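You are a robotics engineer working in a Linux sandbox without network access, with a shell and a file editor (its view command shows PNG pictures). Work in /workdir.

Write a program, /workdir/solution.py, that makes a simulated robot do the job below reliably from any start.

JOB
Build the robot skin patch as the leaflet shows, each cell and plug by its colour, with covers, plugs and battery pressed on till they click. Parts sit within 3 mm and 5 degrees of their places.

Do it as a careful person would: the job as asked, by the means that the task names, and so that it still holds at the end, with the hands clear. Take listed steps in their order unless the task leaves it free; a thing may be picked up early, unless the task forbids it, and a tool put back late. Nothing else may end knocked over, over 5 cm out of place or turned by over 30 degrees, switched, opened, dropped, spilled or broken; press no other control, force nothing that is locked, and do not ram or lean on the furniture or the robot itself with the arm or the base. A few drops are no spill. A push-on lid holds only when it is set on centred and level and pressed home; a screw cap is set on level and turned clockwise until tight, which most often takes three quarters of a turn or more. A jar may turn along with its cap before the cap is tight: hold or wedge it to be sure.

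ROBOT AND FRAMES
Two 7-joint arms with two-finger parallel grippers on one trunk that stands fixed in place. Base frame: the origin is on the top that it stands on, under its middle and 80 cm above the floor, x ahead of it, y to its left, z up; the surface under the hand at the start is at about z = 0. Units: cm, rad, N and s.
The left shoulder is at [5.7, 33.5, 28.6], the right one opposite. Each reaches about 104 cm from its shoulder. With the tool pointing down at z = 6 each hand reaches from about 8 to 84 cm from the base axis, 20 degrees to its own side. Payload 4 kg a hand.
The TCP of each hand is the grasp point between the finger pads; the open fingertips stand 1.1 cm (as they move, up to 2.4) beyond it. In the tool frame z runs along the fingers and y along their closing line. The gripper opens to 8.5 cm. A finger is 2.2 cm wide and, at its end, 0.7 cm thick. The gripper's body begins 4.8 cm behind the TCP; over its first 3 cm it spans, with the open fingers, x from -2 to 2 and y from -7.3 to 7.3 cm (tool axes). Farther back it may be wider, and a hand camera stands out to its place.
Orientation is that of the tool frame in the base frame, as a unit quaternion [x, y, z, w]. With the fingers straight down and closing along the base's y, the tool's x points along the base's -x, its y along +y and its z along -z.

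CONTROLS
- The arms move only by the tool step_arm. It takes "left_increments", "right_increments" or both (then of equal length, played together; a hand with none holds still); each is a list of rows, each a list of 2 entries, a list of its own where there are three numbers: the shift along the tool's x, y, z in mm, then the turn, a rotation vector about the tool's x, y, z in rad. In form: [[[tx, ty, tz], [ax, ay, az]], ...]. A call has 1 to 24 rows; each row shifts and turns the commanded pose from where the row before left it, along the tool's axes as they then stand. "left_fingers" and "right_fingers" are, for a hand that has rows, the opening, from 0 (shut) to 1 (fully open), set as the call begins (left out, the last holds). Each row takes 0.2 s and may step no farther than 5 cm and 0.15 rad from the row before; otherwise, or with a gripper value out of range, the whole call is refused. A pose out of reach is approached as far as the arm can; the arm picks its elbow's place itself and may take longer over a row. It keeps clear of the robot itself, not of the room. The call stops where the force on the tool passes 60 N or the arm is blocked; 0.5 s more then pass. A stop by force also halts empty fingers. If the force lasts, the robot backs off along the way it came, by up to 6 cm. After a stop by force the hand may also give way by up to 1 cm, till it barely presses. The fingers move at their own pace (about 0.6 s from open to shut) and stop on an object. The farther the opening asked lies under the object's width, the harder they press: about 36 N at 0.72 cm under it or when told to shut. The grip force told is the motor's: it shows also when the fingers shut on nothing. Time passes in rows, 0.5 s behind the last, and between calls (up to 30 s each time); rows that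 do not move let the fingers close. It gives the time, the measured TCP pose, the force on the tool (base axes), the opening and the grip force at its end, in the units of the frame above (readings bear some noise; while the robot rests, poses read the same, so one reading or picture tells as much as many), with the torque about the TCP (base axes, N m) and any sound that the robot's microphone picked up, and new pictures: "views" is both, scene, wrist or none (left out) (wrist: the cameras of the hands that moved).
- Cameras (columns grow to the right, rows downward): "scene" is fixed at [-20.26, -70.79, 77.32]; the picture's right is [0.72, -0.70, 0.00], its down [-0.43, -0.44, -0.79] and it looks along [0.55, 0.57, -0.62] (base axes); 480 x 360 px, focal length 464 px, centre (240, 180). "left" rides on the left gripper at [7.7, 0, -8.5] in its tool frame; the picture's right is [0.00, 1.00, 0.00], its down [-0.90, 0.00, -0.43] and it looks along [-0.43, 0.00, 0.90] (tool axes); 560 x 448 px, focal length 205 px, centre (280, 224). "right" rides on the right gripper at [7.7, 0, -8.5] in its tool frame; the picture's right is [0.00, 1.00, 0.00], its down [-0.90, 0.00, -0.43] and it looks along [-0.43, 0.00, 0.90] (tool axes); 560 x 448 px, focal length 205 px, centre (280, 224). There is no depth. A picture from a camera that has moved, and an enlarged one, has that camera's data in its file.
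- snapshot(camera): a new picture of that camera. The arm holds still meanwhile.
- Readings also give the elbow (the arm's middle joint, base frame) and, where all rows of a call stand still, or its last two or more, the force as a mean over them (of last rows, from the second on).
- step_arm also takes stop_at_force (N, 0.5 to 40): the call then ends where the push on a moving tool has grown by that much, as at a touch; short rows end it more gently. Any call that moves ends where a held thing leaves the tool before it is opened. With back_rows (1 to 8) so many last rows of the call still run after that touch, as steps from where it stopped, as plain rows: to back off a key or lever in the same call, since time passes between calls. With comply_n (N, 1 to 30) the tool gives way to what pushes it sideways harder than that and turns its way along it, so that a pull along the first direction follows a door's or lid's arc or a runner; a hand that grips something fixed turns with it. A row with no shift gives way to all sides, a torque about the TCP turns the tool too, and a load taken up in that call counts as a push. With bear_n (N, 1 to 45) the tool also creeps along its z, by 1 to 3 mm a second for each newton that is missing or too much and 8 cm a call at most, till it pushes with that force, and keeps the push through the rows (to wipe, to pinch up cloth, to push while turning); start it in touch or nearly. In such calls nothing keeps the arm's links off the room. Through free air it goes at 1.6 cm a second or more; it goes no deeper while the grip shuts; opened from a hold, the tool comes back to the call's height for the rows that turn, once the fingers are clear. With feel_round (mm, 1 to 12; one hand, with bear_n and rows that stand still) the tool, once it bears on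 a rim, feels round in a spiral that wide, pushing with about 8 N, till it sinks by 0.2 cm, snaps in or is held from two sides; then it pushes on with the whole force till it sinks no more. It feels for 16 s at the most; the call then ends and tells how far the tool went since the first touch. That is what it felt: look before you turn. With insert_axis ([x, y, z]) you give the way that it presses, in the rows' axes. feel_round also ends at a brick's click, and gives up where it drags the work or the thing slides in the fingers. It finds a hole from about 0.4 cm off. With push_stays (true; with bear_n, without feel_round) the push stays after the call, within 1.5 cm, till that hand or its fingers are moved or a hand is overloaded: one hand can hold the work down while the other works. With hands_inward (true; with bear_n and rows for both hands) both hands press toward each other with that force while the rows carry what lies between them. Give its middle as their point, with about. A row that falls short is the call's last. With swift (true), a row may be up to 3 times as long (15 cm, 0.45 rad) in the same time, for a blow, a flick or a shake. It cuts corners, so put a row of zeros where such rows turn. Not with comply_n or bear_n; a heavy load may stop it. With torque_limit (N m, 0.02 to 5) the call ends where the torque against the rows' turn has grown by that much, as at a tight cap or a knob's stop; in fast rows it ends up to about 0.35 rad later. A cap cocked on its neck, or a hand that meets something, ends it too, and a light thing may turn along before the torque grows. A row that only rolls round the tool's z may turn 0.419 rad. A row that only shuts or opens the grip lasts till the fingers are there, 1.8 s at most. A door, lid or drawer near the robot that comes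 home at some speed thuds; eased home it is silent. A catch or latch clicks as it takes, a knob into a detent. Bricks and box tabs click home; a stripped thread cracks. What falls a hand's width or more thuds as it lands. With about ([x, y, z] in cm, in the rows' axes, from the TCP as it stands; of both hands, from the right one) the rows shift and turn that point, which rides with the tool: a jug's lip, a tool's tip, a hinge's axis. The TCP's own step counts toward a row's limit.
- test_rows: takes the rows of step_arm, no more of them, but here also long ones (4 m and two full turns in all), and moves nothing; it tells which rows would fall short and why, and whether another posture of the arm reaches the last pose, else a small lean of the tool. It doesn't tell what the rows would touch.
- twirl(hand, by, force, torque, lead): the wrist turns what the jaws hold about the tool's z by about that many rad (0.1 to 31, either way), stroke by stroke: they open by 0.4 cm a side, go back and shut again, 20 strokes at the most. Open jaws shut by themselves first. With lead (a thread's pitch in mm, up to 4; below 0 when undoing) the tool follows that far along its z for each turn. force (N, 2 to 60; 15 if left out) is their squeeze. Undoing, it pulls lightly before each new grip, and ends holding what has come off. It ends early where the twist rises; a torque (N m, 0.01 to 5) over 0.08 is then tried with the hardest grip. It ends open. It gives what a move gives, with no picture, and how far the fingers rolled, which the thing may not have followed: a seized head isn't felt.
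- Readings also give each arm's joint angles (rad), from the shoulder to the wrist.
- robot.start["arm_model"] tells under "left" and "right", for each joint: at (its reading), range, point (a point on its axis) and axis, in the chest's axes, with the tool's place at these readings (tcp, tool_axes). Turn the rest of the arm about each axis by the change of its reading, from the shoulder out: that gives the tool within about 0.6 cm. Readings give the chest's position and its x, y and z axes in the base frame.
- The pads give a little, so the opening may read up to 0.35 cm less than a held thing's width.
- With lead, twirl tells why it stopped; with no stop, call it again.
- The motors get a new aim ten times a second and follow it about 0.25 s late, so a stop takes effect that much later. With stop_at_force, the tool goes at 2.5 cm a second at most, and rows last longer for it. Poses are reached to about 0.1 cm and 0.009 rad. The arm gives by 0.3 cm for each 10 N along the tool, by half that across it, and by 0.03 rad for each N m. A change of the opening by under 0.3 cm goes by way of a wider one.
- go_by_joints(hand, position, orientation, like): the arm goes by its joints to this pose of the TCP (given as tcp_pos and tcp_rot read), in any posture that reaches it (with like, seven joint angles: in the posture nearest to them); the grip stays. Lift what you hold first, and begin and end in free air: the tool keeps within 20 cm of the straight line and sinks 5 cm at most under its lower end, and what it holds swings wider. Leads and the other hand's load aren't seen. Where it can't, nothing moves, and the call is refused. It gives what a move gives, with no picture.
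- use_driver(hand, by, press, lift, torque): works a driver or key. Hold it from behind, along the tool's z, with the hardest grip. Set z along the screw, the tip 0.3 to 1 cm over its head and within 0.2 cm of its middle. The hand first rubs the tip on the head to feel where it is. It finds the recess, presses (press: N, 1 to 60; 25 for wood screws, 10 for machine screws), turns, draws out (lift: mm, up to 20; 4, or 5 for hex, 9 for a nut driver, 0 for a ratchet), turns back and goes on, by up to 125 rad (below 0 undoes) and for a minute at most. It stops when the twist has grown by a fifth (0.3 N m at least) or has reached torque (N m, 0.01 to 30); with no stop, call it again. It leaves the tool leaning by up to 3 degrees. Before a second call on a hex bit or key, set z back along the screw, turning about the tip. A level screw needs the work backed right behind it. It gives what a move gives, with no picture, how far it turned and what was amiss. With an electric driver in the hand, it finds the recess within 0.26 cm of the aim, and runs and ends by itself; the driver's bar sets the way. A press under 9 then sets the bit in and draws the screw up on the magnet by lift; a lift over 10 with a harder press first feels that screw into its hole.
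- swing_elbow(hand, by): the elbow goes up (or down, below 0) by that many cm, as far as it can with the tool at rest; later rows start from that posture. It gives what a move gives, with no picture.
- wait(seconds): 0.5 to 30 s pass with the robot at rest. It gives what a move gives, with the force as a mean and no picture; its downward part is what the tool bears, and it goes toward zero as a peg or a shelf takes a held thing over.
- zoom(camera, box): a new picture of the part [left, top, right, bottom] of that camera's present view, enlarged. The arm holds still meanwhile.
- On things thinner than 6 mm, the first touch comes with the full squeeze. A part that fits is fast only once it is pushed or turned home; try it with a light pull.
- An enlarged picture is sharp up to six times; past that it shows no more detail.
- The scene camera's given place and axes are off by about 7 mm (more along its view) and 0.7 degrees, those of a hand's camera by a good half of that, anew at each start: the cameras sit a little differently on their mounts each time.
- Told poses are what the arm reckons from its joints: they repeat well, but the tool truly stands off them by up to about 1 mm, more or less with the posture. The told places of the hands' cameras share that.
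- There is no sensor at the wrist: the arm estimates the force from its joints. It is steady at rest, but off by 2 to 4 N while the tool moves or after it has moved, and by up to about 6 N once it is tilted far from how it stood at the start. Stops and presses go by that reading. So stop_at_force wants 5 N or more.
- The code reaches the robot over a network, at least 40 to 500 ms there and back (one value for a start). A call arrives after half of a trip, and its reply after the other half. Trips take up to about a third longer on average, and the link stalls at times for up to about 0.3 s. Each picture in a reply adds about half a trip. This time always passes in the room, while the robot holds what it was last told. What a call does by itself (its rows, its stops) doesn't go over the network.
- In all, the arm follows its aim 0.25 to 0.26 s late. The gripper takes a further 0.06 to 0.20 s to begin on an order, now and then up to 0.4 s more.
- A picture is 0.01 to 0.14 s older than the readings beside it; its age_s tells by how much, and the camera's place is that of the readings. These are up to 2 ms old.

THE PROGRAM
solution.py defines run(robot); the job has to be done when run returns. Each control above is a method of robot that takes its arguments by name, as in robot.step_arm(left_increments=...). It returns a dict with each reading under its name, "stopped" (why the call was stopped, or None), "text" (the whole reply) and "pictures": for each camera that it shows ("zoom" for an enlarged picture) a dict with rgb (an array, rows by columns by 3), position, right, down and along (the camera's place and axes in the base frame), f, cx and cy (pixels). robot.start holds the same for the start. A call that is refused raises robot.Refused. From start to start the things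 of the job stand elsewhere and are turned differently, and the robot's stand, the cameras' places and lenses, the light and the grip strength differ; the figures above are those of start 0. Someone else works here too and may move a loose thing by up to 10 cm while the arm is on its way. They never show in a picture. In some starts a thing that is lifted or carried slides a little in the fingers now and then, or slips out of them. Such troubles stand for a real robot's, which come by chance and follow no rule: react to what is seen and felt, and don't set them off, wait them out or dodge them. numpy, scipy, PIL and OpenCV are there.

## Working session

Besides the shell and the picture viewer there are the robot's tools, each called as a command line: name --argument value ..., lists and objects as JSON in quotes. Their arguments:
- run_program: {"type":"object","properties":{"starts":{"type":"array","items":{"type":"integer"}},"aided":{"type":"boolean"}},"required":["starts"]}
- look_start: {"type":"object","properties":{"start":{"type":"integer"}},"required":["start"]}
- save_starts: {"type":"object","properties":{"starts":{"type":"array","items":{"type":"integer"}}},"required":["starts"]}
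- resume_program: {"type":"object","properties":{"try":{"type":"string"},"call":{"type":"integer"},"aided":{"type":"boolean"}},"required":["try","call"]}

Start 0 reads:
t: 0.0
left_tcp_pos: [47.82, 25.8, 32.8]
left_tcp_rot: [0.0, 1.0, 0.001, 0.0]
left_contact_force: [0.0, 0.0, 0.0]
left_ft_torque: [0.0, 0.0, 0.0]
left_grip_width: 8.53
left_gripper_force: 0.0
left_joint angles: [-0.489, 0.44, -1.014, 1.442, 0.372, 1.464, 2.621]
left_elbow: [21.01, 41.88, 66.88]
right_tcp_pos: [43.63, -14.72, 26.76]
right_tcp_rot: [0.0, 1.0, 0.0, 0.001]
right_contact_force: [0.0, 0.0, 0.0]
right_ft_torque: [0.0, 0.0, 0.0]
right_grip_width: 8.53
right_gripper_force: 0.1
right_joint angles: [-0.052, 0.384, -0.709, 1.614, 0.262, 1.239, 2.436]
right_elbow: [21.3, -34.5, 67.79]
chest position: [-0.01, -0.01, 28.58]
chest axes: [[1.0, -0.0002, 0.0], [0.0002, 1.0, 0.0], [0.0, 0.0, 1.0]]
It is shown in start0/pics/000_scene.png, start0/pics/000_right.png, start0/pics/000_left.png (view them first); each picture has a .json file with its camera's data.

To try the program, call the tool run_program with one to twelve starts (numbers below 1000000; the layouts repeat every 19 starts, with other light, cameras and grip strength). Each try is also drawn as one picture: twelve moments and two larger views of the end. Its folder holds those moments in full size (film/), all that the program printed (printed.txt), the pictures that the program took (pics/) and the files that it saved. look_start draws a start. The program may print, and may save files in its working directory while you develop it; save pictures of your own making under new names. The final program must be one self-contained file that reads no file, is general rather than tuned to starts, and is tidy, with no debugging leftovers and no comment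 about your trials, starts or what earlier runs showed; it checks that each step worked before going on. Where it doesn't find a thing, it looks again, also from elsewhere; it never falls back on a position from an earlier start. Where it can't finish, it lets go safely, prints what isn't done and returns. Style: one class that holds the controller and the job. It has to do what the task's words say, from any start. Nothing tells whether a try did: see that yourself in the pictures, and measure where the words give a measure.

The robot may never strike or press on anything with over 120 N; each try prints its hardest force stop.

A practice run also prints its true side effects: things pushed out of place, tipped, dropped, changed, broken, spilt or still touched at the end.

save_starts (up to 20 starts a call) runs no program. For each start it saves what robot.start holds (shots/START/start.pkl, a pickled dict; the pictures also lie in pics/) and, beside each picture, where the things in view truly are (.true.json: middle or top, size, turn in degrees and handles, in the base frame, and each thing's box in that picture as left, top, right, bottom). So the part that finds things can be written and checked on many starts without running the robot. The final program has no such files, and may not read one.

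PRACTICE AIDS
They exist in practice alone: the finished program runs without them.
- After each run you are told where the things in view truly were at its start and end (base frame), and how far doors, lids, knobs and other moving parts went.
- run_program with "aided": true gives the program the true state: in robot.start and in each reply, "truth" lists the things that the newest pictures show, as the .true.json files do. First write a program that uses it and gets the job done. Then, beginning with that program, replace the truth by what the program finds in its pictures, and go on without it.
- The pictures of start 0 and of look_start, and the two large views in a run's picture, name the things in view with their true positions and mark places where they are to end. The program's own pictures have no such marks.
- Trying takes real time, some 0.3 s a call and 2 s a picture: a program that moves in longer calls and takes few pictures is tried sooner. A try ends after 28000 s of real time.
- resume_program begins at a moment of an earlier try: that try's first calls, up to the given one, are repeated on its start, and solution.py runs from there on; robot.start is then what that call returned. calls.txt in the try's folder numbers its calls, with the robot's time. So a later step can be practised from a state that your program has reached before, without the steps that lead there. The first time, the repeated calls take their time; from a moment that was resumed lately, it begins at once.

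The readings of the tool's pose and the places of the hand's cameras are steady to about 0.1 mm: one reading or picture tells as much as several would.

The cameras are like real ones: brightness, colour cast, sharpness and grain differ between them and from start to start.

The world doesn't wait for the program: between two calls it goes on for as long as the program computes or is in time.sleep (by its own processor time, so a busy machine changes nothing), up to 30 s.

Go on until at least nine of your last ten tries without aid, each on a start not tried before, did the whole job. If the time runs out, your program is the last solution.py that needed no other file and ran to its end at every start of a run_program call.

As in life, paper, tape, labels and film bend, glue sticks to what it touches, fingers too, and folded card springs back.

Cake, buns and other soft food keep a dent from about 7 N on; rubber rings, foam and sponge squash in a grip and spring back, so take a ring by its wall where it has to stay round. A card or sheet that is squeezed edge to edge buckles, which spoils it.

```bash
cd /workdir; ls -laR . | head -50; for f in start0/pics/*.json; do echo $f; cat $f; echo; done; nproc; python3 -c "import cv2, scipy, numpy; print(cv2.__version__, scipy.__version__, numpy.__version__)"
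```

```text
.:
total 16
drwxr-xr-x  4 agent agent 4096 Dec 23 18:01 .
drwxr-xr-x 22 root  root  4096 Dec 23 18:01 ..
drwxr-xr-x  2 agent agent 4096 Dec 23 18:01 pics
drwxr-xr-x  3 agent agent 4096 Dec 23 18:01 start0

./pics:
total 8
drwxr-xr-x 2 agent agent 4096 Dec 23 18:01 .
drwxr-xr-x 4 agent agent 4096 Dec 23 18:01 ..

./start0:
total 12
drwxr-xr-x 3 agent agent 4096 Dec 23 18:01 .
drwxr-xr-x 4 agent agent 4096 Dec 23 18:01 ..
drwxr-xr-x 2 agent agent 4096 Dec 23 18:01 pics

./start0/pics:
total 1056
drwxr-xr-x 2 agent agent   4096 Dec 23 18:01 .
drwxr-xr-x 3 agent agent   4096 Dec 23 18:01 ..
-rw-r--r-- 1 agent agent    192 Jan  1  1970 000_left.json
-rw-r--r-- 1 agent agent 370990 Jan  1  1970 000_left.png
-rw-r--r-- 1 agent agent    193 Jan  1  1970 000_right.json
-rw-r--r-- 1 agent agent 416786 Jan  1  1970 000_right.png
-rw-r--r-- 1 agent agent    197 Jan  1  1970 000_scene.json
-rw-r--r-- 1 agent agent 266694 Jan  1  1970 000_scene.png
start0/pics/000_left.json
{"position": [40.17, 25.73, 41.3], "right": [-0.0001, 1.0, 0.0038], "down": [0.9031, -0.0015, 0.4294], "along": [0.4294, 0.0036, -0.9031], "f": 205.0, "cx": 280.0, "cy": 224.0, "age_s": 0.098}
start0/pics/000_right.json
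{"position": [35.99, -14.61, 35.11], "right": [0.0001, 1.0, 0.0026], "down": [0.9023, -0.0012, 0.4312], "along": [0.4312, 0.0023, -0.9023], "f": 205.0, "cx": 280.0, "cy": 224.0, "age_s": 0.095}
start0/pics/000_scene.json
{"position": [-20.26, -70.79, 77.32], "right": [0.7183, -0.6957, 0.0], "down": [-0.4291, -0.4431, -0.7871], "along": [0.5476, 0.5654, -0.6168], "f": 464.2, "cx": 240.0, "cy": 180.0, "age_s": 0.092}
2
4.12.0 1.16.1 2.3.5
```

View /workdir/start0/pics/000_scene.png

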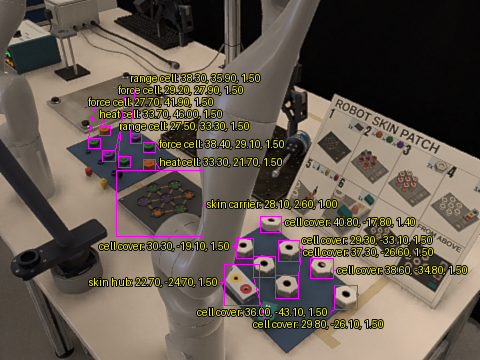

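View /workdir/start0/pics/000_right.png

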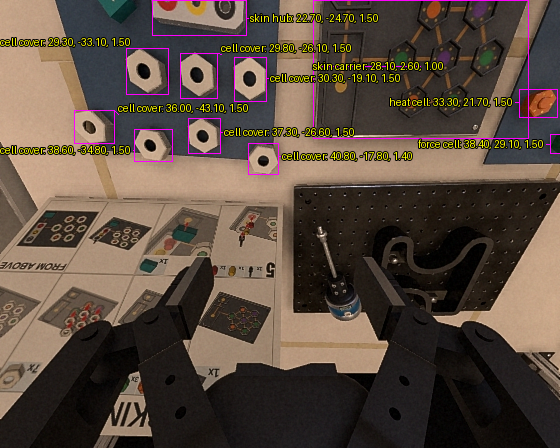

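View /workdir/start0/pics/000_left.png

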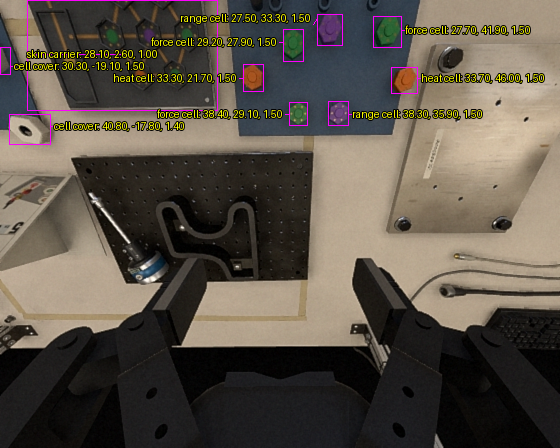

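save_starts --starts '[0,1,2,3,4,5,6,7,8,9,10,11,12,13,14,15,16,17,18]'

```text
shots/0: start.pkl, pics/000_scene.true.json, pics/000_right.true.json, pics/000_left.true.json
shots/1: start.pkl, pics/000_scene.true.json, pics/000_right.true.json, pics/000_left.true.json
shots/2: start.pkl, pics/000_scene.true.json, pics/000_right.true.json, pics/000_left.true.json
shots/3: start.pkl, pics/000_scene.true.json, pics/000_right.true.json, pics/000_left.true.json
shots/4: start.pkl, pics/000_scene.true.json, pics/000_right.true.json, pics/000_left.true.json
shots/5: start.pkl, pics/000_scene.true.json, pics/000_right.true.json, pics/000_left.true.json
shots/6: start.pkl, pics/000_scene.true.json, pics/000_right.true.json, pics/000_left.true.json
shots/7: start.pkl, pics/000_scene.true.json, pics/000_right.true.json, pics/000_left.true.json
shots/8: start.pkl, pics/000_scene.true.json, pics/000_right.true.json, pics/000_left.true.json
shots/9: start.pkl, pics/000_scene.true.json, pics/000_right.true.json, pics/000_left.true.json
shots/10: start.pkl, pics/000_scene.true.json, pics/000_right.true.json, pics/000_left.true.json
shots/11: start.pkl, pics/000_scene.true.json, pics/000_right.true.json, pics/000_left.true.json
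shots/12: start.pkl, pics/000_scene.true.json, pics/000_right.true.json, pics/000_left.true.json
shots/13: start.pkl, pics/000_scene.true.json, pics/000_right.true.json, pics/000_left.true.json
shots/14: start.pkl, pics/000_scene.true.json, pics/000_right.true.json, pics/000_left.true.json
shots/15: start.pkl, pics/000_scene.true.json, pics/000_right.true.json, pics/000_left.true.json
shots/16: start.pkl, pics/000_scene.true.json, pics/000_right.true.json, pics/000_left.true.json
shots/17: start.pkl, pics/000_scene.true.json, pics/000_right.true.json, pics/000_left.true.json
shots/18: start.pkl, pics/000_scene.true.json, pics/000_right.true.json, pics/000_left.true.json
```

```bash
cd /workdir; ls -R shots/0; for c in scene right left; do cat shots/0/pics/000_$c.true.json; echo; done; python3 -c "
import pickle
s=pickle.load(open('shots/0/start.pkl','rb'))
for k,v in s.items():
    if k=='pictures':
        for c,p in v.items(): print(c,{a:(b if a!='rgb' else b.shape) for a,b in p.items()})
    else: print(k,repr(v))
"
```

```text
shots/0:
pics
start.pkl

shots/0/pics:
000_left.json
000_left.png
000_left.true.json
000_right.json
000_right.png
000_right.true.json
000_scene.json
000_scene.png
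000_scene.true.json
{"time_s": 0.0, "things": [{"name": "skin carrier", "centre": [28.1, 2.6, 1.0], "size": [25.0, 19.0, 1.9], "yaw": -90.0, "tilt": 0, "foot_top_z": [0.0, 1.9], "box": [116, 170, 203, 236]}, {"name": "range cell", "centre": [27.5, 33.3, 1.5], "size": [3.0, 3.5, 1.8], "yaw": 5.0, "tilt": 0, "foot_top_z": [0.6, 2.5], "box": [102, 150, 115, 161]}, {"name": "force cell", "centre": [38.4, 29.1, 1.5], "size": [3.0, 3.5, 1.8], "yaw": -90.0, "tilt": 0, "foot_top_z": [0.6, 2.5], "box": [143, 142, 155, 152]}, {"name": "heat cell", "centre": [33.7, 46.0, 1.5], "size": [3.0, 3.5, 1.8], "yaw": -104.0, "tilt": 0, "foot_top_z": [0.6, 2.5], "box": [99, 126, 110, 135]}, {"name": "force cell", "centre": [27.7, 41.9, 1.5], "size": [3.0, 3.5, 1.8], "yaw": -175.0, "tilt": 0, "foot_top_z": [0.6, 2.5], "box": [88, 138, 100, 148]}, {"name": "force cell", "centre": [29.2, 27.9, 1.5], "size": [3.0, 3.5, 1.8], "yaw": -89.0, "tilt": 0, "foot_top_z": [0.6, 2.5], "box": [118, 156, 130, 167]}, {"name": "range cell", "centre": [38.3, 35.9, 1.5], "size": [3.0, 3.5, 1.8], "yaw": -90.0, "tilt": 0, "foot_top_z": [0.6, 2.5], "box": [130, 133, 141, 143]}, {"name": "heat cell", "centre": [33.3, 21.7, 1.5], "size": [3.0, 3.5, 1.8], "yaw": -97.0, "tilt": 0, "foot_top_z": [0.6, 2.5], "box": [143, 159, 155, 170]}, {"name": "skin hub", "centre": [22.7, -24.7, 1.5], "size": [4.0, 10.8, 1.8], "yaw": -7.0, "tilt": 0, "foot_top_z": [0.6, 2.4], "box": [224, 264, 259, 305]}, {"name": "cell cover", "centre": [40.8, -17.8, 1.4], "size": [4.2, 4.8, 1.9], "yaw": -12.0, "tilt": 13, "foot_top_z": [-0.2, 3.0], "box": [260, 216, 281, 232]}, {"name": "cell cover", "centre": [37.3, -26.6, 1.5], "size": [4.2, 4.8, 1.9], "yaw": -94.0, "tilt": 0, "foot_top_z": [0.6, 2.5], "box": [278, 240, 299, 261]}, {"name": "cell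 cover", "centre": [38.6, -34.8, 1.5], "size": [4.2, 4.8, 1.9], "yaw": -70.0, "tilt": 0, "foot_top_z": [0.6, 2.5], "box": [310, 258, 333, 278]}, {"name": "cell cover", "centre": [36.0, -43.1, 1.5], "size": [4.2, 4.8, 1.9], "yaw": 67.0, "tilt": 0, "foot_top_z": [0.6, 2.5], "box": [334, 285, 357, 309]}, {"name": "cell cover", "centre": [30.3, -19.1, 1.5], "size": [4.2, 4.8, 1.9], "yaw": -94.0, "tilt": 0, "foot_top_z": [0.6, 2.5], "box": [236, 238, 253, 258]}, {"name": "cell cover", "centre": [29.8, -26.1, 1.5], "size": [4.2, 4.8, 1.9], "yaw": -94.0, "tilt": 0, "foot_top_z": [0.6, 2.5], "box": [253, 256, 275, 277]}, {"name": "cell cover", "centre": [29.3, -33.1, 1.5], "size": [4.2, 4.8, 1.9], "yaw": -94.0, "tilt": 0, "foot_top_z": [0.6, 2.5], "box": [275, 275, 298, 298]}]}
{"time_s": 0.0, "things": [{"name": "skin carrier", "centre": [28.1, 2.6, 1.0], "size": [25.0, 19.0, 1.9], "yaw": -90.0, "tilt": 0, "foot_top_z": [0.0, 1.9], "box": [313, 0, 528, 138]}, {"name": "range cell", "centre": [27.5, 33.3, 1.5], "size": [3.0, 3.5, 1.8], "yaw": 5.0, "tilt": 0, "foot_top_z": [0.6, 2.5]}, {"name": "force cell", "centre": [38.4, 29.1, 1.5], "size": [3.0, 3.5, 1.8], "yaw": -90.0, "tilt": 0, "foot_top_z": [0.6, 2.5], "box": [550, 134, 560, 153]}, {"name": "heat cell", "centre": [33.7, 46.0, 1.5], "size": [3.0, 3.5, 1.8], "yaw": -104.0, "tilt": 0, "foot_top_z": [0.6, 2.5]}, {"name": "force cell", "centre": [27.7, 41.9, 1.5], "size": [3.0, 3.5, 1.8], "yaw": -175.0, "tilt": 0, "foot_top_z": [0.6, 2.5]}, {"name": "force cell", "centre": [29.2, 27.9, 1.5], "size": [3.0, 3.5, 1.8], "yaw": -89.0, "tilt": 0, "foot_top_z": [0.6, 2.5]}, {"name": "range cell", "centre": [38.3, 35.9, 1.5], "size": [3.0, 3.5, 1.8], "yaw": -90.0, "tilt": 0, "foot_top_z": [0.6, 2.5]}, {"name": "heat cell", "centre":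 [33.3, 21.7, 1.5], "size": [3.0, 3.5, 1.8], "yaw": -97.0, "tilt": 0, "foot_top_z": [0.6, 2.5], "box": [519, 89, 557, 117]}, {"name": "skin hub", "centre": [22.7, -24.7, 1.5], "size": [4.0, 10.8, 1.8], "yaw": -7.0, "tilt": 0, "foot_top_z": [0.6, 2.4], "box": [152, 0, 246, 35]}, {"name": "cell cover", "centre": [40.8, -17.8, 1.4], "size": [4.2, 4.8, 1.9], "yaw": -12.0, "tilt": 13, "foot_top_z": [-0.2, 3.0], "box": [248, 143, 278, 174]}, {"name": "cell cover", "centre": [37.3, -26.6, 1.5], "size": [4.2, 4.8, 1.9], "yaw": -94.0, "tilt": 0, "foot_top_z": [0.6, 2.5], "box": [188, 118, 220, 153]}, {"name": "cell cover", "centre": [38.6, -34.8, 1.5], "size": [4.2, 4.8, 1.9], "yaw": -70.0, "tilt": 0, "foot_top_z": [0.6, 2.5], "box": [134, 129, 172, 161]}, {"name": "cell cover", "centre": [36.0, -43.1, 1.5], "size": [4.2, 4.8, 1.9], "yaw": 67.0, "tilt": 0, "foot_top_z": [0.6, 2.5], "box": [74, 110, 114, 143]}, {"name": "cell cover", "centre": [30.3, -19.1, 1.5], "size": [4.2, 4.8, 1.9], "yaw": -94.0, "tilt": 0, "foot_top_z": [0.6, 2.5], "box": [234, 57, 266, 101]}, {"name": "cell cover", "centre": [29.8, -26.1, 1.5], "size": [4.2, 4.8, 1.9], "yaw": -94.0, "tilt": 0, "foot_top_z": [0.6, 2.5], "box": [180, 53, 217, 98]}, {"name": "cell cover", "centre": [29.3, -33.1, 1.5], "size": [4.2, 4.8, 1.9], "yaw": -94.0, "tilt": 0, "foot_top_z": [0.6, 2.5], "box": [126, 48, 168, 94]}]}
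{"time_s": 0.0, "things": [{"name": "skin carrier", "centre": [28.1, 2.6, 1.0], "size": [25.0, 19.0, 1.9], "yaw": -90.0, "tilt": 0, "foot_top_z": [0.0, 1.9], "box": [27, 0, 217, 110]}, {"name": "range cell", "centre": [27.5, 33.3, 1.5], "size": [3.0, 3.5, 1.8], "yaw": 5.0, "tilt": 0, "foot_top_z": [0.6, 2.5], "box": [317, 14, 342, 45]}, {"name": "force cell", "centre": [38.4, 29.1, 1.5], "size": [3.0, 3.5, 1.8], "yaw": -90.0, "tilt": 0, "foot_top_z": [0.6, 2.5], "box": [289, 102, 307, 125]}, {"name": "heat cell", "centre": [33.7, 46.0, 1.5], "size": [3.0, 3.5, 1.8], "yaw": -104.0, "tilt": 0, "foot_top_z": [0.6, 2.5], "box": [391, 67, 417, 93]}, {"name": "force cell", "centre": [27.7, 41.9, 1.5], "size": [3.0, 3.5, 1.8], "yaw": -175.0, "tilt": 0, "foot_top_z": [0.6, 2.5], "box": [373, 16, 401, 47]}, {"name": "force cell", "centre": [29.2, 27.9, 1.5], "size": [3.0, 3.5, 1.8], "yaw": -89.0, "tilt": 0, "foot_top_z": [0.6, 2.5], "box": [283, 29, 303, 61]}, {"name": "range cell", "centre": [38.3, 35.9, 1.5], "size": [3.0, 3.5, 1.8], "yaw": -90.0, "tilt": 0, "foot_top_z": [0.6, 2.5], "box": [328, 101, 348, 125]}, {"name": "heat cell", "centre": [33.3, 21.7, 1.5], "size": [3.0, 3.5, 1.8], "yaw": -97.0, "tilt": 0, "foot_top_z": [0.6, 2.5], "box": [243, 64, 263, 91]}, {"name": "skin hub", "centre": [22.7, -24.7, 1.5], "size": [4.0, 10.8, 1.8], "yaw": -7.0, "tilt": 0, "foot_top_z": [0.6, 2.4]}, {"name": "cell cover", "centre": [40.8, -17.8, 1.4], "size": [4.2, 4.8, 1.9], "yaw": -12.0, "tilt": 13, "foot_top_z": [-0.2, 3.0], "box": [9, 114, 50, 144]}, {"name": "cell cover", "centre": [37.3, -26.6, 1.5], "size": [4.2, 4.8, 1.9], "yaw": -94.0, "tilt": 0, "foot_top_z": [0.6, 2.5]}, {"name": "cell cover", "centre": [38.6, -34.8, 1.5], "size": [4.2, 4.8, 1.9], "yaw": -70.0, "tilt": 0, "foot_top_z":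 [0.6, 2.5]}, {"name": "cell cover", "centre": [36.0, -43.1, 1.5], "size": [4.2, 4.8, 1.9], "yaw": 67.0, "tilt": 0, "foot_top_z": [0.6, 2.5]}, {"name": "cell cover", "centre": [30.3, -19.1, 1.5], "size": [4.2, 4.8, 1.9], "yaw": -94.0, "tilt": 0, "foot_top_z": [0.6, 2.5], "box": [0, 47, 10, 74]}, {"name": "cell cover", "centre": [29.8, -26.1, 1.5], "size": [4.2, 4.8, 1.9], "yaw": -94.0, "tilt": 0, "foot_top_z": [0.6, 2.5]}, {"name": "cell cover", "centre": [29.3, -33.1, 1.5], "size": [4.2, 4.8, 1.9], "yaw": -94.0, "tilt": 0, "foot_top_z": [0.6, 2.5]}]}
stopped None
text 't: 0.0\nleft_tcp_pos: [47.82, 25.8, 32.8]\nleft_tcp_rot: [0.0, 1.0, 0.001, 0.0]\nleft_contact_force: [0.0, 0.0, 0.0]\nleft_ft_torque: [0.0, 0.0, 0.0]\nleft_grip_width: 8.53\nleft_gripper_force: 0.0\nleft_joint angles: [-0.489, 0.44, -1.014, 1.442, 0.372, 1.464, 2.621]\nleft_elbow: [21.01, 41.88, 66.88]\nright_tcp_pos: [43.63, -14.72, 26.76]\nright_tcp_rot: [0.0, 1.0, 0.0, 0.001]\nright_contact_force: [0.0, 0.0, 0.0]\nright_ft_torque: [0.0, 0.0, 0.0]\nright_grip_width: 8.53\nright_gripper_force: 0.1\nright_joint angles: [-0.052, 0.384, -0.709, 1.614, 0.262, 1.239, 2.436]\nright_elbow: [21.3, -34.5, 67.79]\nchest position: [-0.01, -0.01, 28.58]\nchest axes: [[1.0, -0.0002, 0.0], [0.0002, 1.0, 0.0], [0.0, 0.0, 1.0]]'
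t 0.0
left_tcp_pos [47.82, 25.8, 32.8]
left_tcp_rot [0.0, 1.0, 0.001, 0.0]
left_contact_force [0.0, 0.0, 0.0]
left_ft_torque [0.0, 0.0, 0.0]
left_grip_width 8.53
left_gripper_force 0.0
left_joint angles [-0.489, 0.44, -1.014, 1.442, 0.372, 1.464, 2.621]
left_elbow [21.01, 41.88, 66.88]
right_tcp_pos [43.63, -14.72, 26.76]
right_tcp_rot [0.0, 1.0, 0.0, 0.001]
right_contact_force [0.0, 0.0, 0.0]
right_ft_torque [0.0, 0.0, 0.0]
right_grip_width 8.53
right_gripper_force 0.1
right_joint angles [-0.052, 0.384, -0.709, 1.614, 0.262, 1.239, 2.436]
right_elbow [21.3, -34.5, 67.79]
chest position [-0.01, -0.01, 28.58]
chest axes [[1.0, -0.0002, 0.0], [0.0002, 1.0, 0.0], [0.0, 0.0, 1.0]]
scene {'position': array([-20.26, -70.79,  77.32]), 'right': array([ 0.7183, -0.6957,  0.    ]), 'down': array([-0.4291, -0.4431, -0.7871]), 'along': array([ 0.5476,  0.5654, -0.6168]), 'f': 464.2, 'cx': 240.0, 'cy': 180.0, 'age_s': 0.092, 'rgb': (360, 480, 3)}
right {'position': array([ 35.99, -14.61,  35.11]), 'right': array([1.0e-04, 1.0e+00, 2.6e-03]), 'down': array([ 0.9023, -0.0012,  0.4312]), 'along': array([ 0.4312,  0.0023, -0.9023]), 'f': 205.0, 'cx': 280.0, 'cy': 224.0, 'age_s': 0.095, 'rgb': (448, 560, 3)}
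left {'position': array([40.17, 25.73, 41.3 ]), 'right': array([-1.0e-04,  1.0e+00,  3.8e-03]), 'down': array([ 0.9031, -0.0015,  0.4294]), 'along': array([ 0.4294,  0.0036, -0.9031]), 'f': 205.0, 'cx': 280.0, 'cy': 224.0, 'age_s': 0.098, 'rgb': (448, 560, 3)}
arm_model {'left': {'at': [-0.48799, 0.43947, -1.01334, 1.44182, 0.37263, 1.46416, 2.62061], 'range': [[-3.05433, 3.05433], [-2.19911, 2.19911], [-3.05433, 3.05433], [0.03491, 2.53073], [-3.05433, 3.05433], [-2.04204, 2.04204], [-3.05433, 3.05433]], 'point': [[6.0, 33.0, -12.83], [5.75, 33.47, 0.0], [13.36, 38.23, 19.04], [20.99, 41.9, 38.31], [38.69, 31.06, 36.31], [47.81, 25.8, 35.18], [47.81, 25.8, 18.44]], 'axis': [[0.0, 0.0, -1.0], [-0.4688, 0.8833, 0.0], [0.3758, 0.1995, 0.905], [0.4303, 0.8273, -0.3611], [0.8623, -0.4951, -0.1068], [0.498, 0.8672, 0.0009], [0.0002, 0.001, -1.0]], 'slides': [False, False, False, False, False, False, False], 'tcp': [47.81, 25.81, 4.23], 'tool_axes': [[-1.0, 0.0004, -0.0002], [0.0004, 1.0, 0.001], [0.0002, 0.001, -1.0]]}, 'right': {'at': [-0.05253, 0.3838, -0.70791, 1.61426, 0.26197, 1.23883, 2.43613], 'range': [[-3.05433, 3.05433], [-2.19911, 2.19911], [-3.05433, 3.05433], [0.03491, 2.53073], [-3.05433, 3.05433], [-2.04204, 2.04204], [-3.05433, 3.05433]], 'point': [[6.0, -33.0, -12.83], [5.97, -33.54, 0.0], [13.8, -34.59, 19.51], [21.31, -34.5, 39.17], [35.97, -21.22, 32.57], [43.6, -14.72, 29.13], [43.62, -14.71, 12.38]], 'axis': [[0.0, 0.0, 1.0], [0.0525, 0.9986, 0.0], [-0.3739, 0.0197, -0.9273], [-0.5623, 0.7903, 0.2435], [-0.7206, -0.6127, 0.3245], [-0.6481, 0.7615, -0.0016], [-0.0022, 0.0002, 1.0]], 'slides': [False, False, False, False, False, False, False], 'tcp': [43.65, -14.71, -1.82], 'tool_axes': [[-1.0, 0.0003, -0.0022], [0.0003, 1.0, -0.0002], [0.0022, -0.0002, -1.0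]]}}
```

```bash
cd /workdir; mkdir -p tmp; cat > tools.py <<'E'
import pickle, json, numpy as np, cv2
from PIL import Image
def load(i): return pickle.load(open(f'/workdir/shots/{i}/start.pkl','rb'))
def sheet(ims, cols, name, scale=1.0):
    h=max(i.shape[0] for i in ims); w=max(i.shape[1] for i in ims)
    rows=(len(ims)+cols-1)//cols
    S=np.zeros((rows*h,cols*w,3),np.uint8)
    for k,i in enumerate(ims):
        S[k//cols*h:k//cols*h+i.shape[0],k%cols*w:k%cols*w+i.shape[1]]=i
    if scale!=1: S=cv2.resize(S,None,fx=scale,fy=scale,interpolation=cv2.INTER_AREA if scale<1 else cv2.INTER_CUBIC)
    Image.fromarray(S).save(name)
E
python3 -c "
from tools import *
sheet([load(i)['pictures']['scene']['rgb'] for i in range(12)],4,'tmp/scenes.png')
for i in range(19):
    s=load(i)
    T={}
    for c in ['scene','left','right']:
        for t in json.load(open(f'shots/{i}/pics/000_{c}.true.json'))['things']:
            T[(t['name'],tuple(t['centre']))]=t
    print(i,s['left_tcp_pos'],s['right_tcp_pos'],s['left_tcp_rot'],s['pictures']['left']['f'],s['pictures']['scene']['position'])
    for t in T.values():
        if t['name'] not in('cell cover',) and not t['name'].endswith('cell') or t['tilt']: print('   ',t['name'],t['centre'],t['size'],t['yaw'],t['tilt'])
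"
```

```text
0 [47.82, 25.8, 32.8] [43.63, -14.72, 26.76] [0.0, 1.0, 0.001, 0.0] 205.0 [-20.26 -70.79  77.32]
    skin carrier [28.1, 2.6, 1.0] [25.0, 19.0, 1.9] -90.0 0
    skin hub [22.7, -24.7, 1.5] [4.0, 10.8, 1.8] -7.0 0
    cell cover [40.8, -17.8, 1.4] [4.2, 4.8, 1.9] -12.0 13
1 [42.34, 17.93, 34.45] [49.53, -22.39, 27.36] [0.0, 1.0, 0.0, 0.0] 205.0 [-11.34 -93.75 113.16]
    skin carrier [26.3, 0.4, 1.0] [25.0, 19.0, 1.9] 1.0 0
    heat cell [37.2, 46.8, 1.2] [3.0, 3.5, 1.8] -13.0 13
    heat cell [39.0, 16.3, 1.3] [3.0, 3.5, 1.8] -62.0 14
    skin hub [21.4, -22.8, 1.5] [4.0, 10.8, 1.8] -8.0 0
2 [44.75, 10.46, 25.07] [50.78, -34.28, 27.62] [0.0, 1.0, -0.001, 0.001] 205.0 [-43.42 124.04 111.46]
    skin carrier [27.3, -4.4, 1.0] [25.0, 19.0, 1.9] -96.0 0
    skin hub [19.2, -32.2, 1.4] [4.0, 10.8, 1.8] 61.0 5
3 [37.21, -5.5, 25.93] [46.28, -48.38, 28.1] [0.0, 1.0, -0.001, 0.0] 205.0 [ -25.41 -103.52  110.76]
    skin carrier [23.8, -12.4, 1.0] [25.0, 19.0, 1.9] -95.0 0
    skin hub [18.4, -35.9, 1.5] [4.0, 10.8, 1.8] -1.0 0
4 [45.5, 6.61, 25.79] [46.34, -28.46, 28.92] [0.0, 1.0, -0.001, 0.0] 205.0 [ -39.68 -108.05   93.31]
    skin carrier [30.4, -7.3, 1.0] [25.0, 19.0, 1.9] -86.0 0
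    heat cell [41.8, 36.9, 1.2] [3.0, 3.5, 1.8] -19.0 13
    skin hub [21.1, -31.8, 1.5] [4.0, 10.8, 1.8] -15.0 0
5 [53.86, 7.25, 31.9] [54.09, -40.62, 27.88] [0.0, 1.0, 0.0, 0.0] 205.0 [-17.08 -76.25 126.67]
    skin carrier [26.0, -5.8, 1.0] [25.0, 19.0, 1.9] -175.0 0
    skin hub [19.1, -32.3, 1.4] [4.0, 10.8, 1.8] -52.0 5
6 [47.33, 26.67, 29.97] [42.79, -16.91, 26.25] [0.0, 1.0, 0.001, 0.0] 205.0 [-25.81 -73.9   72.97]
    skin carrier [28.9, 1.9, 1.0] [25.0, 19.0, 1.9] -86.0 0
    heat cell [42.3, 46.1, 1.3] [3.0, 3.5, 1.8] -140.0 16
    skin hub [20.1, -29.6, 1.5] [4.0, 10.8, 1.8] -120.0 6
    cell cover [35.5, -43.4, 1.4] [4.2, 4.8, 1.9] 103.0 11
7 [49.36, 22.71, 25.04] [49.85, -21.67, 30.73] [0.0, 1.0, -0.001, 0.001] 205.0 [ -22.48 -114.37  145.9 ]
    skin carrier [28.0, 1.4, 1.0] [25.0, 19.0, 1.9] -1.0 0
    range cell [42.5, 38.7, 1.3] [3.0, 3.5, 1.8] -171.0 15
    heat cell [38.8, 16.1, 1.2] [3.0, 3.5, 1.8] 93.0 14
    skin hub [21.5, -27.6, 1.5] [4.0, 10.8, 1.8] -46.0 0
    cell cover [42.1, -18.9, 1.4] [4.2, 4.8, 1.9] -179.0 14
8 [41.35, 20.21, 32.07] [36.6, -9.02, 34.57] [0.0, 1.0, 0.0, 0.0] 205.0 [-48.32  99.48 145.71]
    skin carrier [31.0, 0.0, 1.0] [25.0, 19.0, 1.9] -90.0 0
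    force cell [25.2, 46.7, 1.3] [3.0, 3.5, 1.8] -168.0 13
    skin hub [19.6, -31.4, 1.4] [4.0, 10.8, 1.8] 79.0 5
9 [42.64, 17.24, 33.43] [43.81, -13.99, 33.83] [0.0, 1.0, 0.0, 0.0] 205.0 [-75.32  97.05 122.52]
    skin carrier [25.5, 0.8, 1.0] [25.0, 19.0, 1.9] -165.0 0
    skin hub [20.0, -29.2, 1.5] [4.0, 10.8, 1.8] -75.0 6
    cell cover [40.1, -42.0, 1.4] [4.2, 4.8, 1.9] 113.0 13
10 [37.61, -0.89, 26.2] [40.18, -44.67, 32.37] [0.0, 1.0, 0.0, 0.0] 205.0 [-29.83 -81.16  77.19]
    skin carrier [21.1, -7.6, 1.0] [25.0, 19.0, 1.9] -95.0 0
    heat cell [34.1, 36.3, 1.3] [3.0, 3.5, 1.8] 102.0 17
    skin hub [16.6, -53.7, 1.4] [4.0, 10.8, 1.8] 24.0 5
    cell cover [34.7, -52.8, 1.4] [4.2, 4.8, 1.9] -148.0 13
11 [45.12, 9.01, 27.89] [49.54, -22.42, 25.89] [0.0, 1.0, 0.001, 0.0] 205.0 [-22.36 -95.38 113.08]
    skin carrier [23.2, -3.5, 1.0] [25.0, 19.0, 1.9] -87.0 0
    skin hub [15.1, -24.4, 1.5] [4.0, 10.8, 1.8] -94.0 6
12 [40.4, 22.05, 31.91] [49.17, -23.05, 29.28] [-0.001, 1.0, 0.0, 0.001] 205.0 [ -42.48 -101.89   84.93]
    skin carrier [31.0, 0.4, 1.0] [25.0, 19.0, 1.9] -91.0 0
    heat cell [41.9, 43.6, 1.4] [3.0, 3.5, 1.8] 133.0 22
    skin hub [20.9, -20.0, 1.5] [4.0, 10.8, 1.8] -89.0 0
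13 [44.82, 10.26, 26.97] [46.17, -28.59, 29.38] [0.0, 1.0, 0.0, 0.0] 205.0 [ -54.27 -110.69  139.05]
    skin carrier [31.4, -4.6, 1.0] [25.0, 19.0, 1.9] -91.0 0
    skin hub [21.0, -25.1, 1.5] [4.0, 10.8, 1.8] -22.0 0
14 [36.19, 10.33, 34.55] [45.73, -29.36, 34.84] [0.0, 1.0, 0.0, 0.0] 205.0 [ -1.96 -72.59  97.15]
    skin carrier [27.0, -9.1, 1.0] [25.0, 19.0, 1.9] -84.0 0
    heat cell [42.8, 35.1, 1.3] [3.0, 3.5, 1.8] 83.0 13
    force cell [25.4, 37.1, 1.2] [3.0, 3.5, 1.8] -150.0 11
    skin hub [23.8, -33.4, 1.5] [4.0, 10.8, 1.8] -176.0 0
    cell cover [34.7, -54.3, 1.3] [4.2, 4.8, 1.9] -23.0 9
15 [42.32, 17.8, 27.69] [46.14, -28.76, 31.41] [0.0, 1.0, 0.0, -0.001] 205.0 [ -34.42 -107.48  150.45]
    skin carrier [23.3, -5.1, 1.0] [25.0, 19.0, 1.9] -93.0 0
    heat cell [42.9, 38.5, 1.2] [3.0, 3.5, 1.8] 35.0 12
    skin hub [19.4, -28.9, 1.4] [4.0, 10.8, 1.8] 120.0 6
16 [48.72, 23.97, 26.38] [47.95, -25.59, 30.65] [0.0, 1.0, 0.0, 0.001] 205.0 [-47.76 116.48 122.03]
    skin carrier [23.4, -3.0, 1.0] [25.0, 19.0, 1.9] -93.0 0
    skin hub [14.9, -21.9, 1.4] [4.0, 10.8, 1.8] -59.0 6
17 [45.57, 29.7, 25.74] [42.23, -18.16, 33.99] [0.0, 1.0, 0.0, 0.001] 205.0 [ -9.16 -84.55 121.42]
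    skin carrier [27.2, 2.7, 1.0] [25.0, 19.0, 1.9] -86.0 0
    force cell [28.4, 46.1, 1.4] [3.0, 3.5, 1.8] -121.0 18
    skin hub [22.3, -24.9, 1.5] [4.0, 10.8, 1.8] -43.0 0
18 [39.94, 22.76, 31.36] [44.2, -12.78, 27.59] [0.0, 1.0, 0.0, 0.0] 205.0 [-39.19  67.3   68.85]
    skin carrier [29.8, 4.8, 1.0] [25.0, 19.0, 1.9] -91.0 0
    heat cell [42.3, 49.9, 1.3] [3.0, 3.5, 1.8] 58.0 17
    range cell [42.1, 38.8, 1.4] [3.0, 3.5, 1.8] 179.0 21
    skin hub [20.0, -19.6, 1.5] [4.0, 10.8, 1.8] 81.0 6
    cell cover [39.3, -38.2, 1.4] [4.2, 4.8, 1.9] 165.0 12
```

View /workdir/tmp/scenes.png

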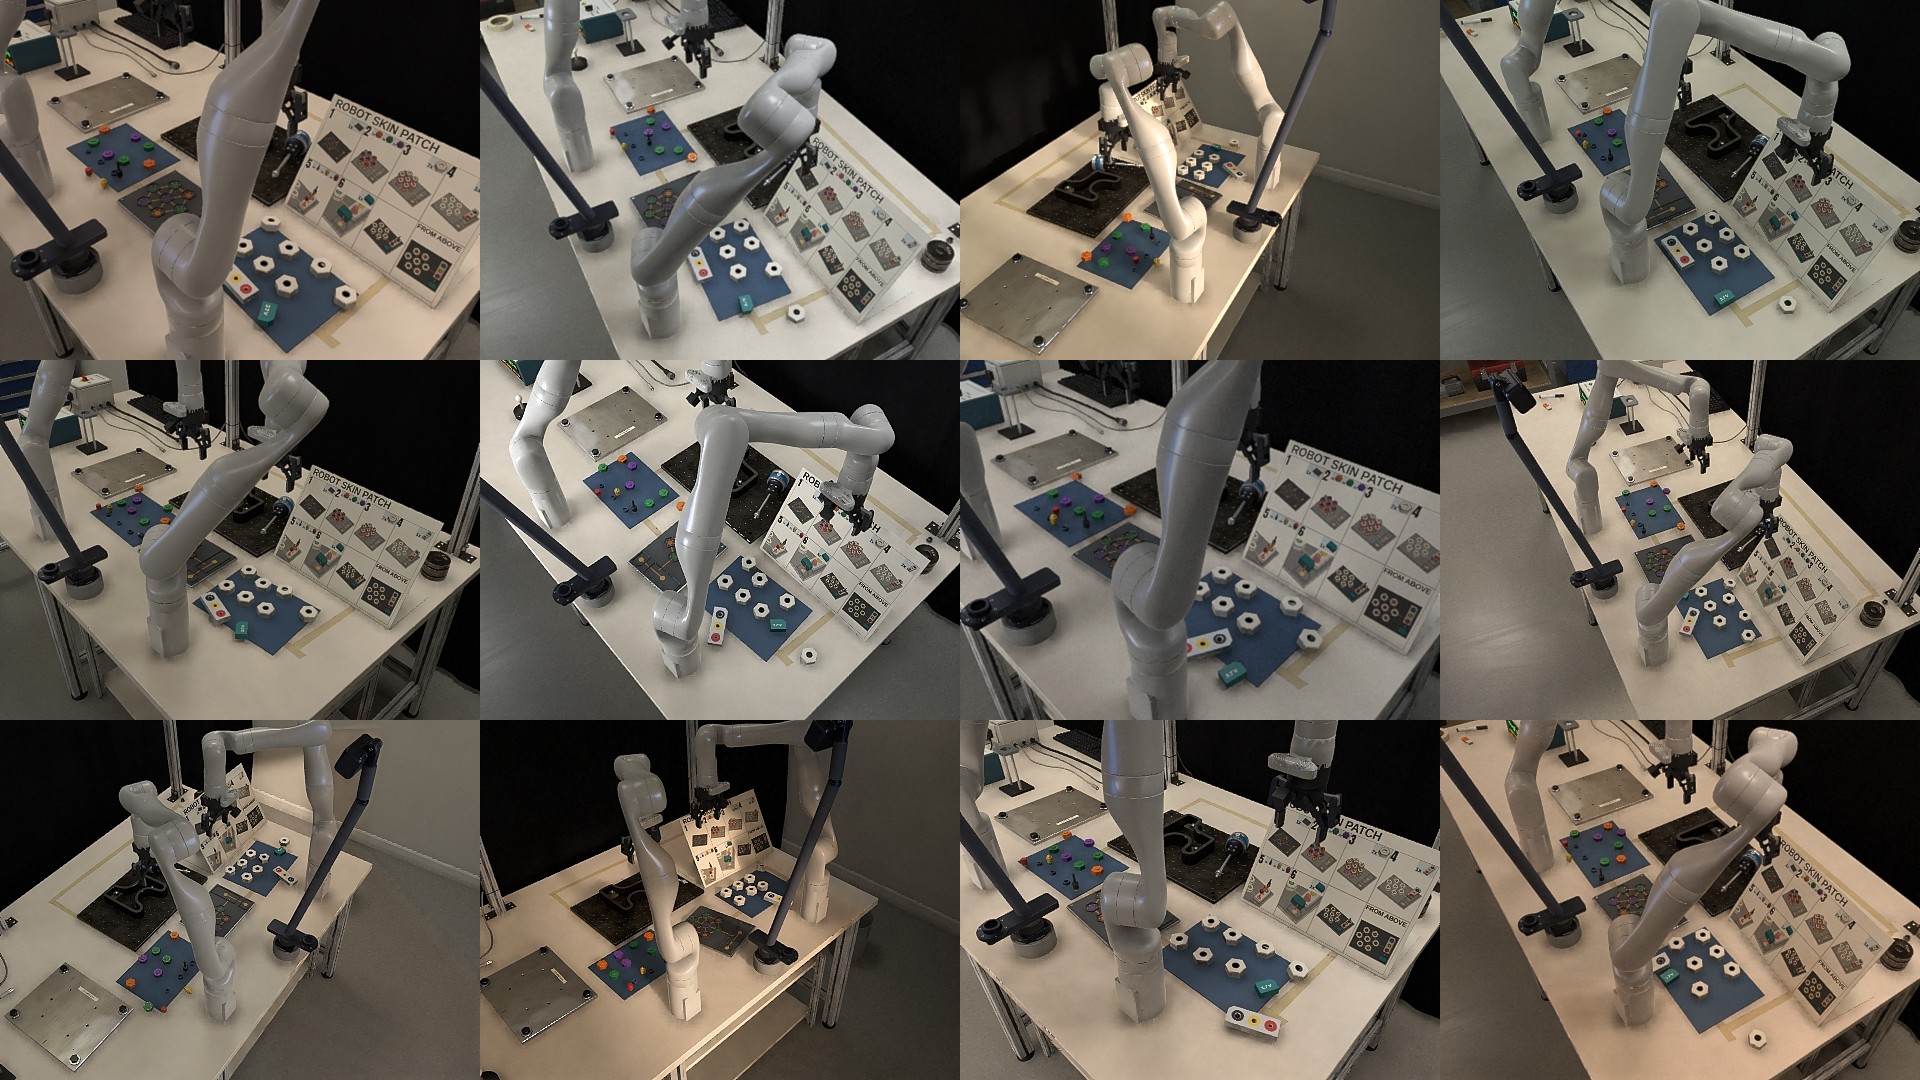

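```bash
cd /workdir; cat > base.py <<'E'
import numpy as np, cv2, pickle
from scipy.spatial.transform import Rotation as Rot

def down(yaw, pitch=0.0):
    """tool down; yaw 0 = closing along base y"""
    return Rot.from_euler('z', yaw) * Rot.from_euler('y', pitch) * Rot.from_quat([0, 1, 0, 0])

class Ctl:
    def __init__(s, robot):
        s.r = robot
        s.last = robot.start
        s.n = 0
        s.cmd = {h: (np.array(s.last[h + '_tcp_pos'], float), Rot.from_quat(s.last[h + '_tcp_rot'])) for h in ('left', 'right')}
    def pose(s, h):
        return np.array(s.last[h + '_tcp_pos'], float), Rot.from_quat(s.last[h + '_tcp_rot'])
    def rows(s, h, p, R, step=4.5, turn=0.14):
        p0, R0 = s.cmd[h]
        p = np.array(p, float)
        rv = (R0.inv() * R).as_rotvec()
        n = int(max(1, np.ceil(np.linalg.norm(p - p0) / step), np.ceil(np.linalg.norm(rv) / turn)))
        out = []
        for k in range(n):
            Rk = R0 * Rot.from_rotvec(rv * k / n)
            out.append([(Rk.inv().apply((p - p0) / n) * 10).tolist(), (rv / n).tolist()])
        return out
    def go(s, h, p, R, step=4.5, turn=0.14, **kw):
        rows = s.rows(h, p, R, step, turn)
        f = kw.pop('fingers', None)
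        if f is not None: kw[h + '_fingers'] = f
        for i in range(0, len(rows), 24):
            s.last = s.r.step_arm(**{h + '_increments': rows[i:i + 24]}, **kw)
            if s.last['stopped']:
                print('stopped', s.last['stopped'])
                s.cmd[h] = s.pose(h)
                return s.last
        s.cmd[h] = (np.array(p, float), R)
        return s.last
    def save(s, name, rep):
        pickle.dump(rep, open(name + '.pkl', 'wb'))
    def zoom(s, cam, box, name=None):
        z = s.r.zoom(camera=cam, box=list(box))
        if name: s.save(name, z)
        return z
    def snap(s, cam, name=None):
        z = s.r.snapshot(camera=cam)
        if name: s.save(name, z)
        return z
E
cat base.py > solution.py; cat >> solution.py <<'E'
def run(robot):
    c = Ctl(robot)
    z = c.zoom('scene', [280, 80, 480, 320]); print(z['text']); print({k:(v if k!='rgb' else v.shape) for k,v in z['pictures']['zoom'].items()})
    print(c.go('right', [30, -30, 30], down(0, -0.6))['text'])
    c.snap('right')
    for b in ([140,100,420,324],):
        z = c.zoom('right', b); print({k:(v if k!='rgb' else v.shape) for k,v in z['pictures']['zoom'].items()})
    print(c.go('right', [30, -30, 20], down(0, 0))['text'])
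    c.snap('right')
    print(c.go('left', [30, 33, 20], down(0, 0))['text'])
    c.snap('left')
    c.zoom('left', [140,40,420,264])
    c.zoom('right', [140,40,420,264])
    print(c.go('left', [31, 3, 20], down(0, 0))['text'])
    c.snap('left')
    c.zoom('left', [140,40,420,264])
E
```

```text
(no output)
```

run_program --starts '[0]' --aided true

```text
start 0: the program ran to its end; ended at 9 s after 13 calls; force stops 0; side effects: none; picture: runs/002_start0/film.png
truly, at the start (base frame, cm): skin carrier middle [28.1, 2.6, 1.0], turned -90.0 degrees; range cell middle [27.5, 33.3, 1.5], turned 5.0 degrees; force cell middle [38.4, 29.1, 1.5], turned -90.0 degrees; heat cell middle [33.7, 46.0, 1.5], turned -104.0 degrees; force cell middle [27.7, 41.9, 1.5], turned -175.0 degrees; force cell middle [29.2, 27.9, 1.5], turned -89.0 degrees; range cell middle [38.3, 35.9, 1.5], turned -90.0 degrees; heat cell middle [33.3, 21.7, 1.5], turned -97.0 degrees; skin hub middle [22.7, -24.7, 1.5], turned -7.0 degrees; cell cover middle [40.8, -17.8, 1.4], turned -12.0 degrees; cell cover middle [37.3, -26.6, 1.5], turned -94.0 degrees; cell cover middle [38.6, -34.8, 1.5], turned -70.0 degrees; cell cover middle [36.0, -43.1, 1.5], turned 67.0 degrees; cell cover middle [30.3, -19.1, 1.5], turned -94.0 degrees; cell cover middle [29.8, -26.1, 1.5], turned -94.0 degrees; cell cover middle [29.3, -33.1, 1.5], turned -94.0 degrees
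truly, at the end (base frame, cm): skin carrier middle [28.1, 2.6, 1.0], turned -90.0 degrees; range cell middle [27.5, 33.3, 1.5], turned 5.0 degrees; force cell middle [38.4, 29.1, 1.5], turned -90.0 degrees; heat cell middle [33.7, 46.0, 1.5], turned -104.0 degrees; force cell middle [27.7, 41.9, 1.5], turned -175.0 degrees; force cell middle [29.2, 27.9, 1.5], turned -89.0 degrees; range cell middle [38.3, 35.9, 1.5], turned -90.0 degrees; heat cell middle [33.3, 21.7, 1.5], turned -97.0 degrees; skin hub middle [22.7, -24.7, 1.5], turned -7.0 degrees; cell cover middle [40.8, -17.8, 1.4], turned -12.0 degrees; cell cover middle [37.3, -26.6, 1.5], turned -94.0 degrees; cell cover middle [38.6, -34.8, 1.5], turned -70.0 degrees; cell cover middle [36.0, -43.1, 1.5], turned 67.0 degrees; cell cover middle [30.3, -19.1, 1.5], turned -94.0 degrees; cell cover middle [29.8, -26.1, 1.5], turned -94.0 degrees; cell cover middle [29.3, -33.1, 1.5], turned -94.0 degrees
e-03]), 'down': array([ 0.4997, -0.0058,  0.8662]), 'along': array([ 0.8662,  0.0024, -0.4997]), 'f': 410.1, 'cx': 280.0, 'cy': 248.0, 'age_s': 0.087, 'rgb': (448, 560, 3)}
t: 3.5
left_tcp_pos: [47.82, 25.81, 32.8]
left_tcp_rot: [0.0, 1.0, 0.001, 0.0]
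left_contact_force: [0.8, -0.6, 0.0]
left_ft_torque: [0.09, 0.1, 0.0]
left_grip_width: 8.53
left_gripper_force: 0.0
left_joint angles: [-0.489, 0.44, -1.014, 1.442, 0.374, 1.464, 2.621]
left_elbow: [21.01, 41.88, 66.88]
right_tcp_pos: [30.02, -29.98, 20.0]
right_tcp_rot: [0.001, 1.0, 0.002, -0.001]
right_contact_force: [-0.6, 1.1, -0.8]
right_ft_torque: [0.02, -0.03, -0.02]
right_grip_width: 8.53
right_gripper_force: 0.1
right_joint angles: [0.155, -0.007, 0.04, 2.257, -0.003, 0.894, 3.026]
right_elbow: [5.81, -33.6, 70.71]
right joints allow a turn about the tool's z of: [6.109, 0.0]
chest position: [-0.01, -0.01, 28.58]
chest axes: [[1.0, 0.0001, 0.0], [-0.0001, 1.0, 0.0], [0.0, 0.0, 1.0]]
t: 5.7
left_tcp_pos: [29.98, 32.98, 20.03]
left_tcp_rot: [0.0, 1.0, 0.001, 0.0]
left_contact_force: [-0.2, -0.8, 0.3]
left_ft_torque: [0.29, -0.15, 0.13]
left_grip_width: 8.53
left_gripper_force: 0.1
left_joint angles: [-1.342, 0.073, -1.368, 2.234, 0.093, 0.895, 3.06]
left_elbow: [5.49, 35.6, 70.59]
right_tcp_pos: [30.01, -29.98, 20.0]
right_tcp_rot: [0.002, 1.0, 0.002, 0.001]
right_contact_force: [0.0, 0.5, -1.1]
right_ft_torque: [0.01, 0.07, 0.0]
right_grip_width: 8.53
right_gripper_force: 0.0
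right_joint angles: [0.154, -0.009, 0.04, 2.258, -0.003, 0.892, 3.026]
right_elbow: [5.7, -33.6, 70.72]
left joints allow a turn about the tool's z of: [1.745, -6.109]
chest position: [-0.01, -0.01, 28.58]
chest axes: [[1.0, 0.0, 0.0], [0.0, 1.0, 0.0], [0.0, 0.0, 1.0]]
t: 9.0
left_tcp_pos: [31.02, 3.05, 20.11]
left_tcp_rot: [0.0, 1.0, 0.0, 0.0]
left_contact_force: [-1.3, -1.1, 0.0]
left_ft_torque: [0.16, -0.29, -0.04]
left_grip_width: 8.53
left_gripper_force: 0.0
left_joint angles: [0.185, 0.497, -0.984, 1.827, 0.469, 1.073, 1.796]
left_elbow: [25.4, 30.21, 65.8]
right_tcp_pos: [30.01, -29.97, 19.99]
right_tcp_rot: [0.002, 1.0, 0.002, 0.001]
right_contact_force: [-0.1, 1.6, 0.2]
right_ft_torque: [-0.09, -0.01, 0.02]
right_grip_width: 8.53
right_gripper_force: 0.1
right_joint angles: [0.155, -0.009, 0.038, 2.258, -0.003, 0.892, 3.025]
right_elbow: [5.7, -33.6, 70.72]
left joints allow a turn about the tool's z of: [2.094, -6.283]
chest position: [-0.01, -0.01, 28.58]
chest axes: [[1.0, 0.0, 0.0], [0.0, 1.0, 0.0], [0.0, 0.0, 1.0]]
```

```bash
cd /workdir; ls -R runs/002_start0; cat runs/002_start0/calls.txt; head -30 runs/002_start0/printed.txt
```

```text
runs/002_start0:
calls.txt
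film
film.png
pics
printed.txt
solution.py

runs/002_start0/film:
00_0s.png
01_0s.png
02_0s.png
03_6s.png
04_6s.png
05_6s.png
06_6s.png
07_6s.png
08_6s.png
09_9s.png
10_9s.png
11_9s.png

runs/002_start0/pics:
000_left.json
000_left.png
000_right.json
000_right.png
000_scene.json
000_scene.png
001_zoom.json
001_zoom.png
003_right.json
003_right.png
004_zoom.json
004_zoom.png
006_right.json
006_right.png
009_left.json
009_left.png
010_zoom.json
010_zoom.png
011_zoom.json
011_zoom.png
013_left.json
013_left.png
014_zoom.json
014_zoom.png
1 0.1 s zoom
2 1.7 s step_arm
3 1.8 s snapshot
4 1.9 s zoom
5 3.5 s step_arm
6 3.6 s snapshot
7 5.7 s step_arm
8 5.8 s snapshot
9 5.9 s zoom
10 6.0 s zoom
11 9.0 s step_arm
12 9.1 s snapshot
13 9.2 s zoom
1.50 times; it has an f, cx and cy of its own
{'position': array([-20.26, -70.79,  77.32]), 'right': array([ 0.7183, -0.6957,  0.    ]), 'down': array([-0.4291, -0.4431, -0.7871]), 'along': array([ 0.5476,  0.5654, -0.6168]), 'f': 696.4, 'cx': 120.0, 'cy': 150.0, 'age_s': 0.089, 'rgb': (360, 480, 3)}
t: 1.7
left_tcp_pos: [47.82, 25.8, 32.79]
left_tcp_rot: [0.0, 1.0, 0.0, 0.0]
left_contact_force: [0.7, -0.6, 0.3]
left_ft_torque: [0.09, 0.09, 0.02]
left_grip_width: 8.53
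left_gripper_force: 0.0
left_joint angles: [-0.489, 0.44, -1.014, 1.442, 0.372, 1.464, 2.621]
left_elbow: [21.01, 41.88, 66.88]
right_tcp_pos: [29.98, -29.99, 29.94]
right_tcp_rot: [0.0, 0.954, 0.004, 0.299]
right_contact_force: [3.8, 1.6, -0.4]
right_ft_torque: [-0.21, 0.41, -0.16]
right_grip_width: 8.53
right_gripper_force: 0.0
right_joint angles: [-0.044, -0.606, -0.145, 2.421, -0.047, 0.717, 3.063]
right_elbow: [-18.01, -32.51, 63.11]
right joints allow a turn about the tool's z of: [2.618, -1.745]
chest position: [-0.01, -0.01, 28.58]
chest axes: [[1.0, 0.0, 0.0], [0.0, 1.0, 0.0], [0.0, 0.0, 1.0]]
{'position': array([ 18.94, -29.82,  32.43]), 'right': array([8.0e-04, 1.0e+00, 6.2e-03]), 'down': array([ 0.4997, -0.0058,  0.8662]), 'along': array([ 0.8662,  0.0024, -0.4997]), 'f': 410.1, 'cx': 280.0, 'cy': 248.0, 'age_s': 0.087, 'rgb': (448, 560, 3)}
t: 3.5
left_tcp_pos: [47.82, 25.81, 32.8]
left_tcp_rot: [0.0, 1.0, 0.001, 0.0]
left_contact_force: [0.8, -0.6, 0.0]
left_ft_torque: [0.09, 0.1, 0.0]
left_grip_width: 8.53
left_gripper_force: 0.0
```

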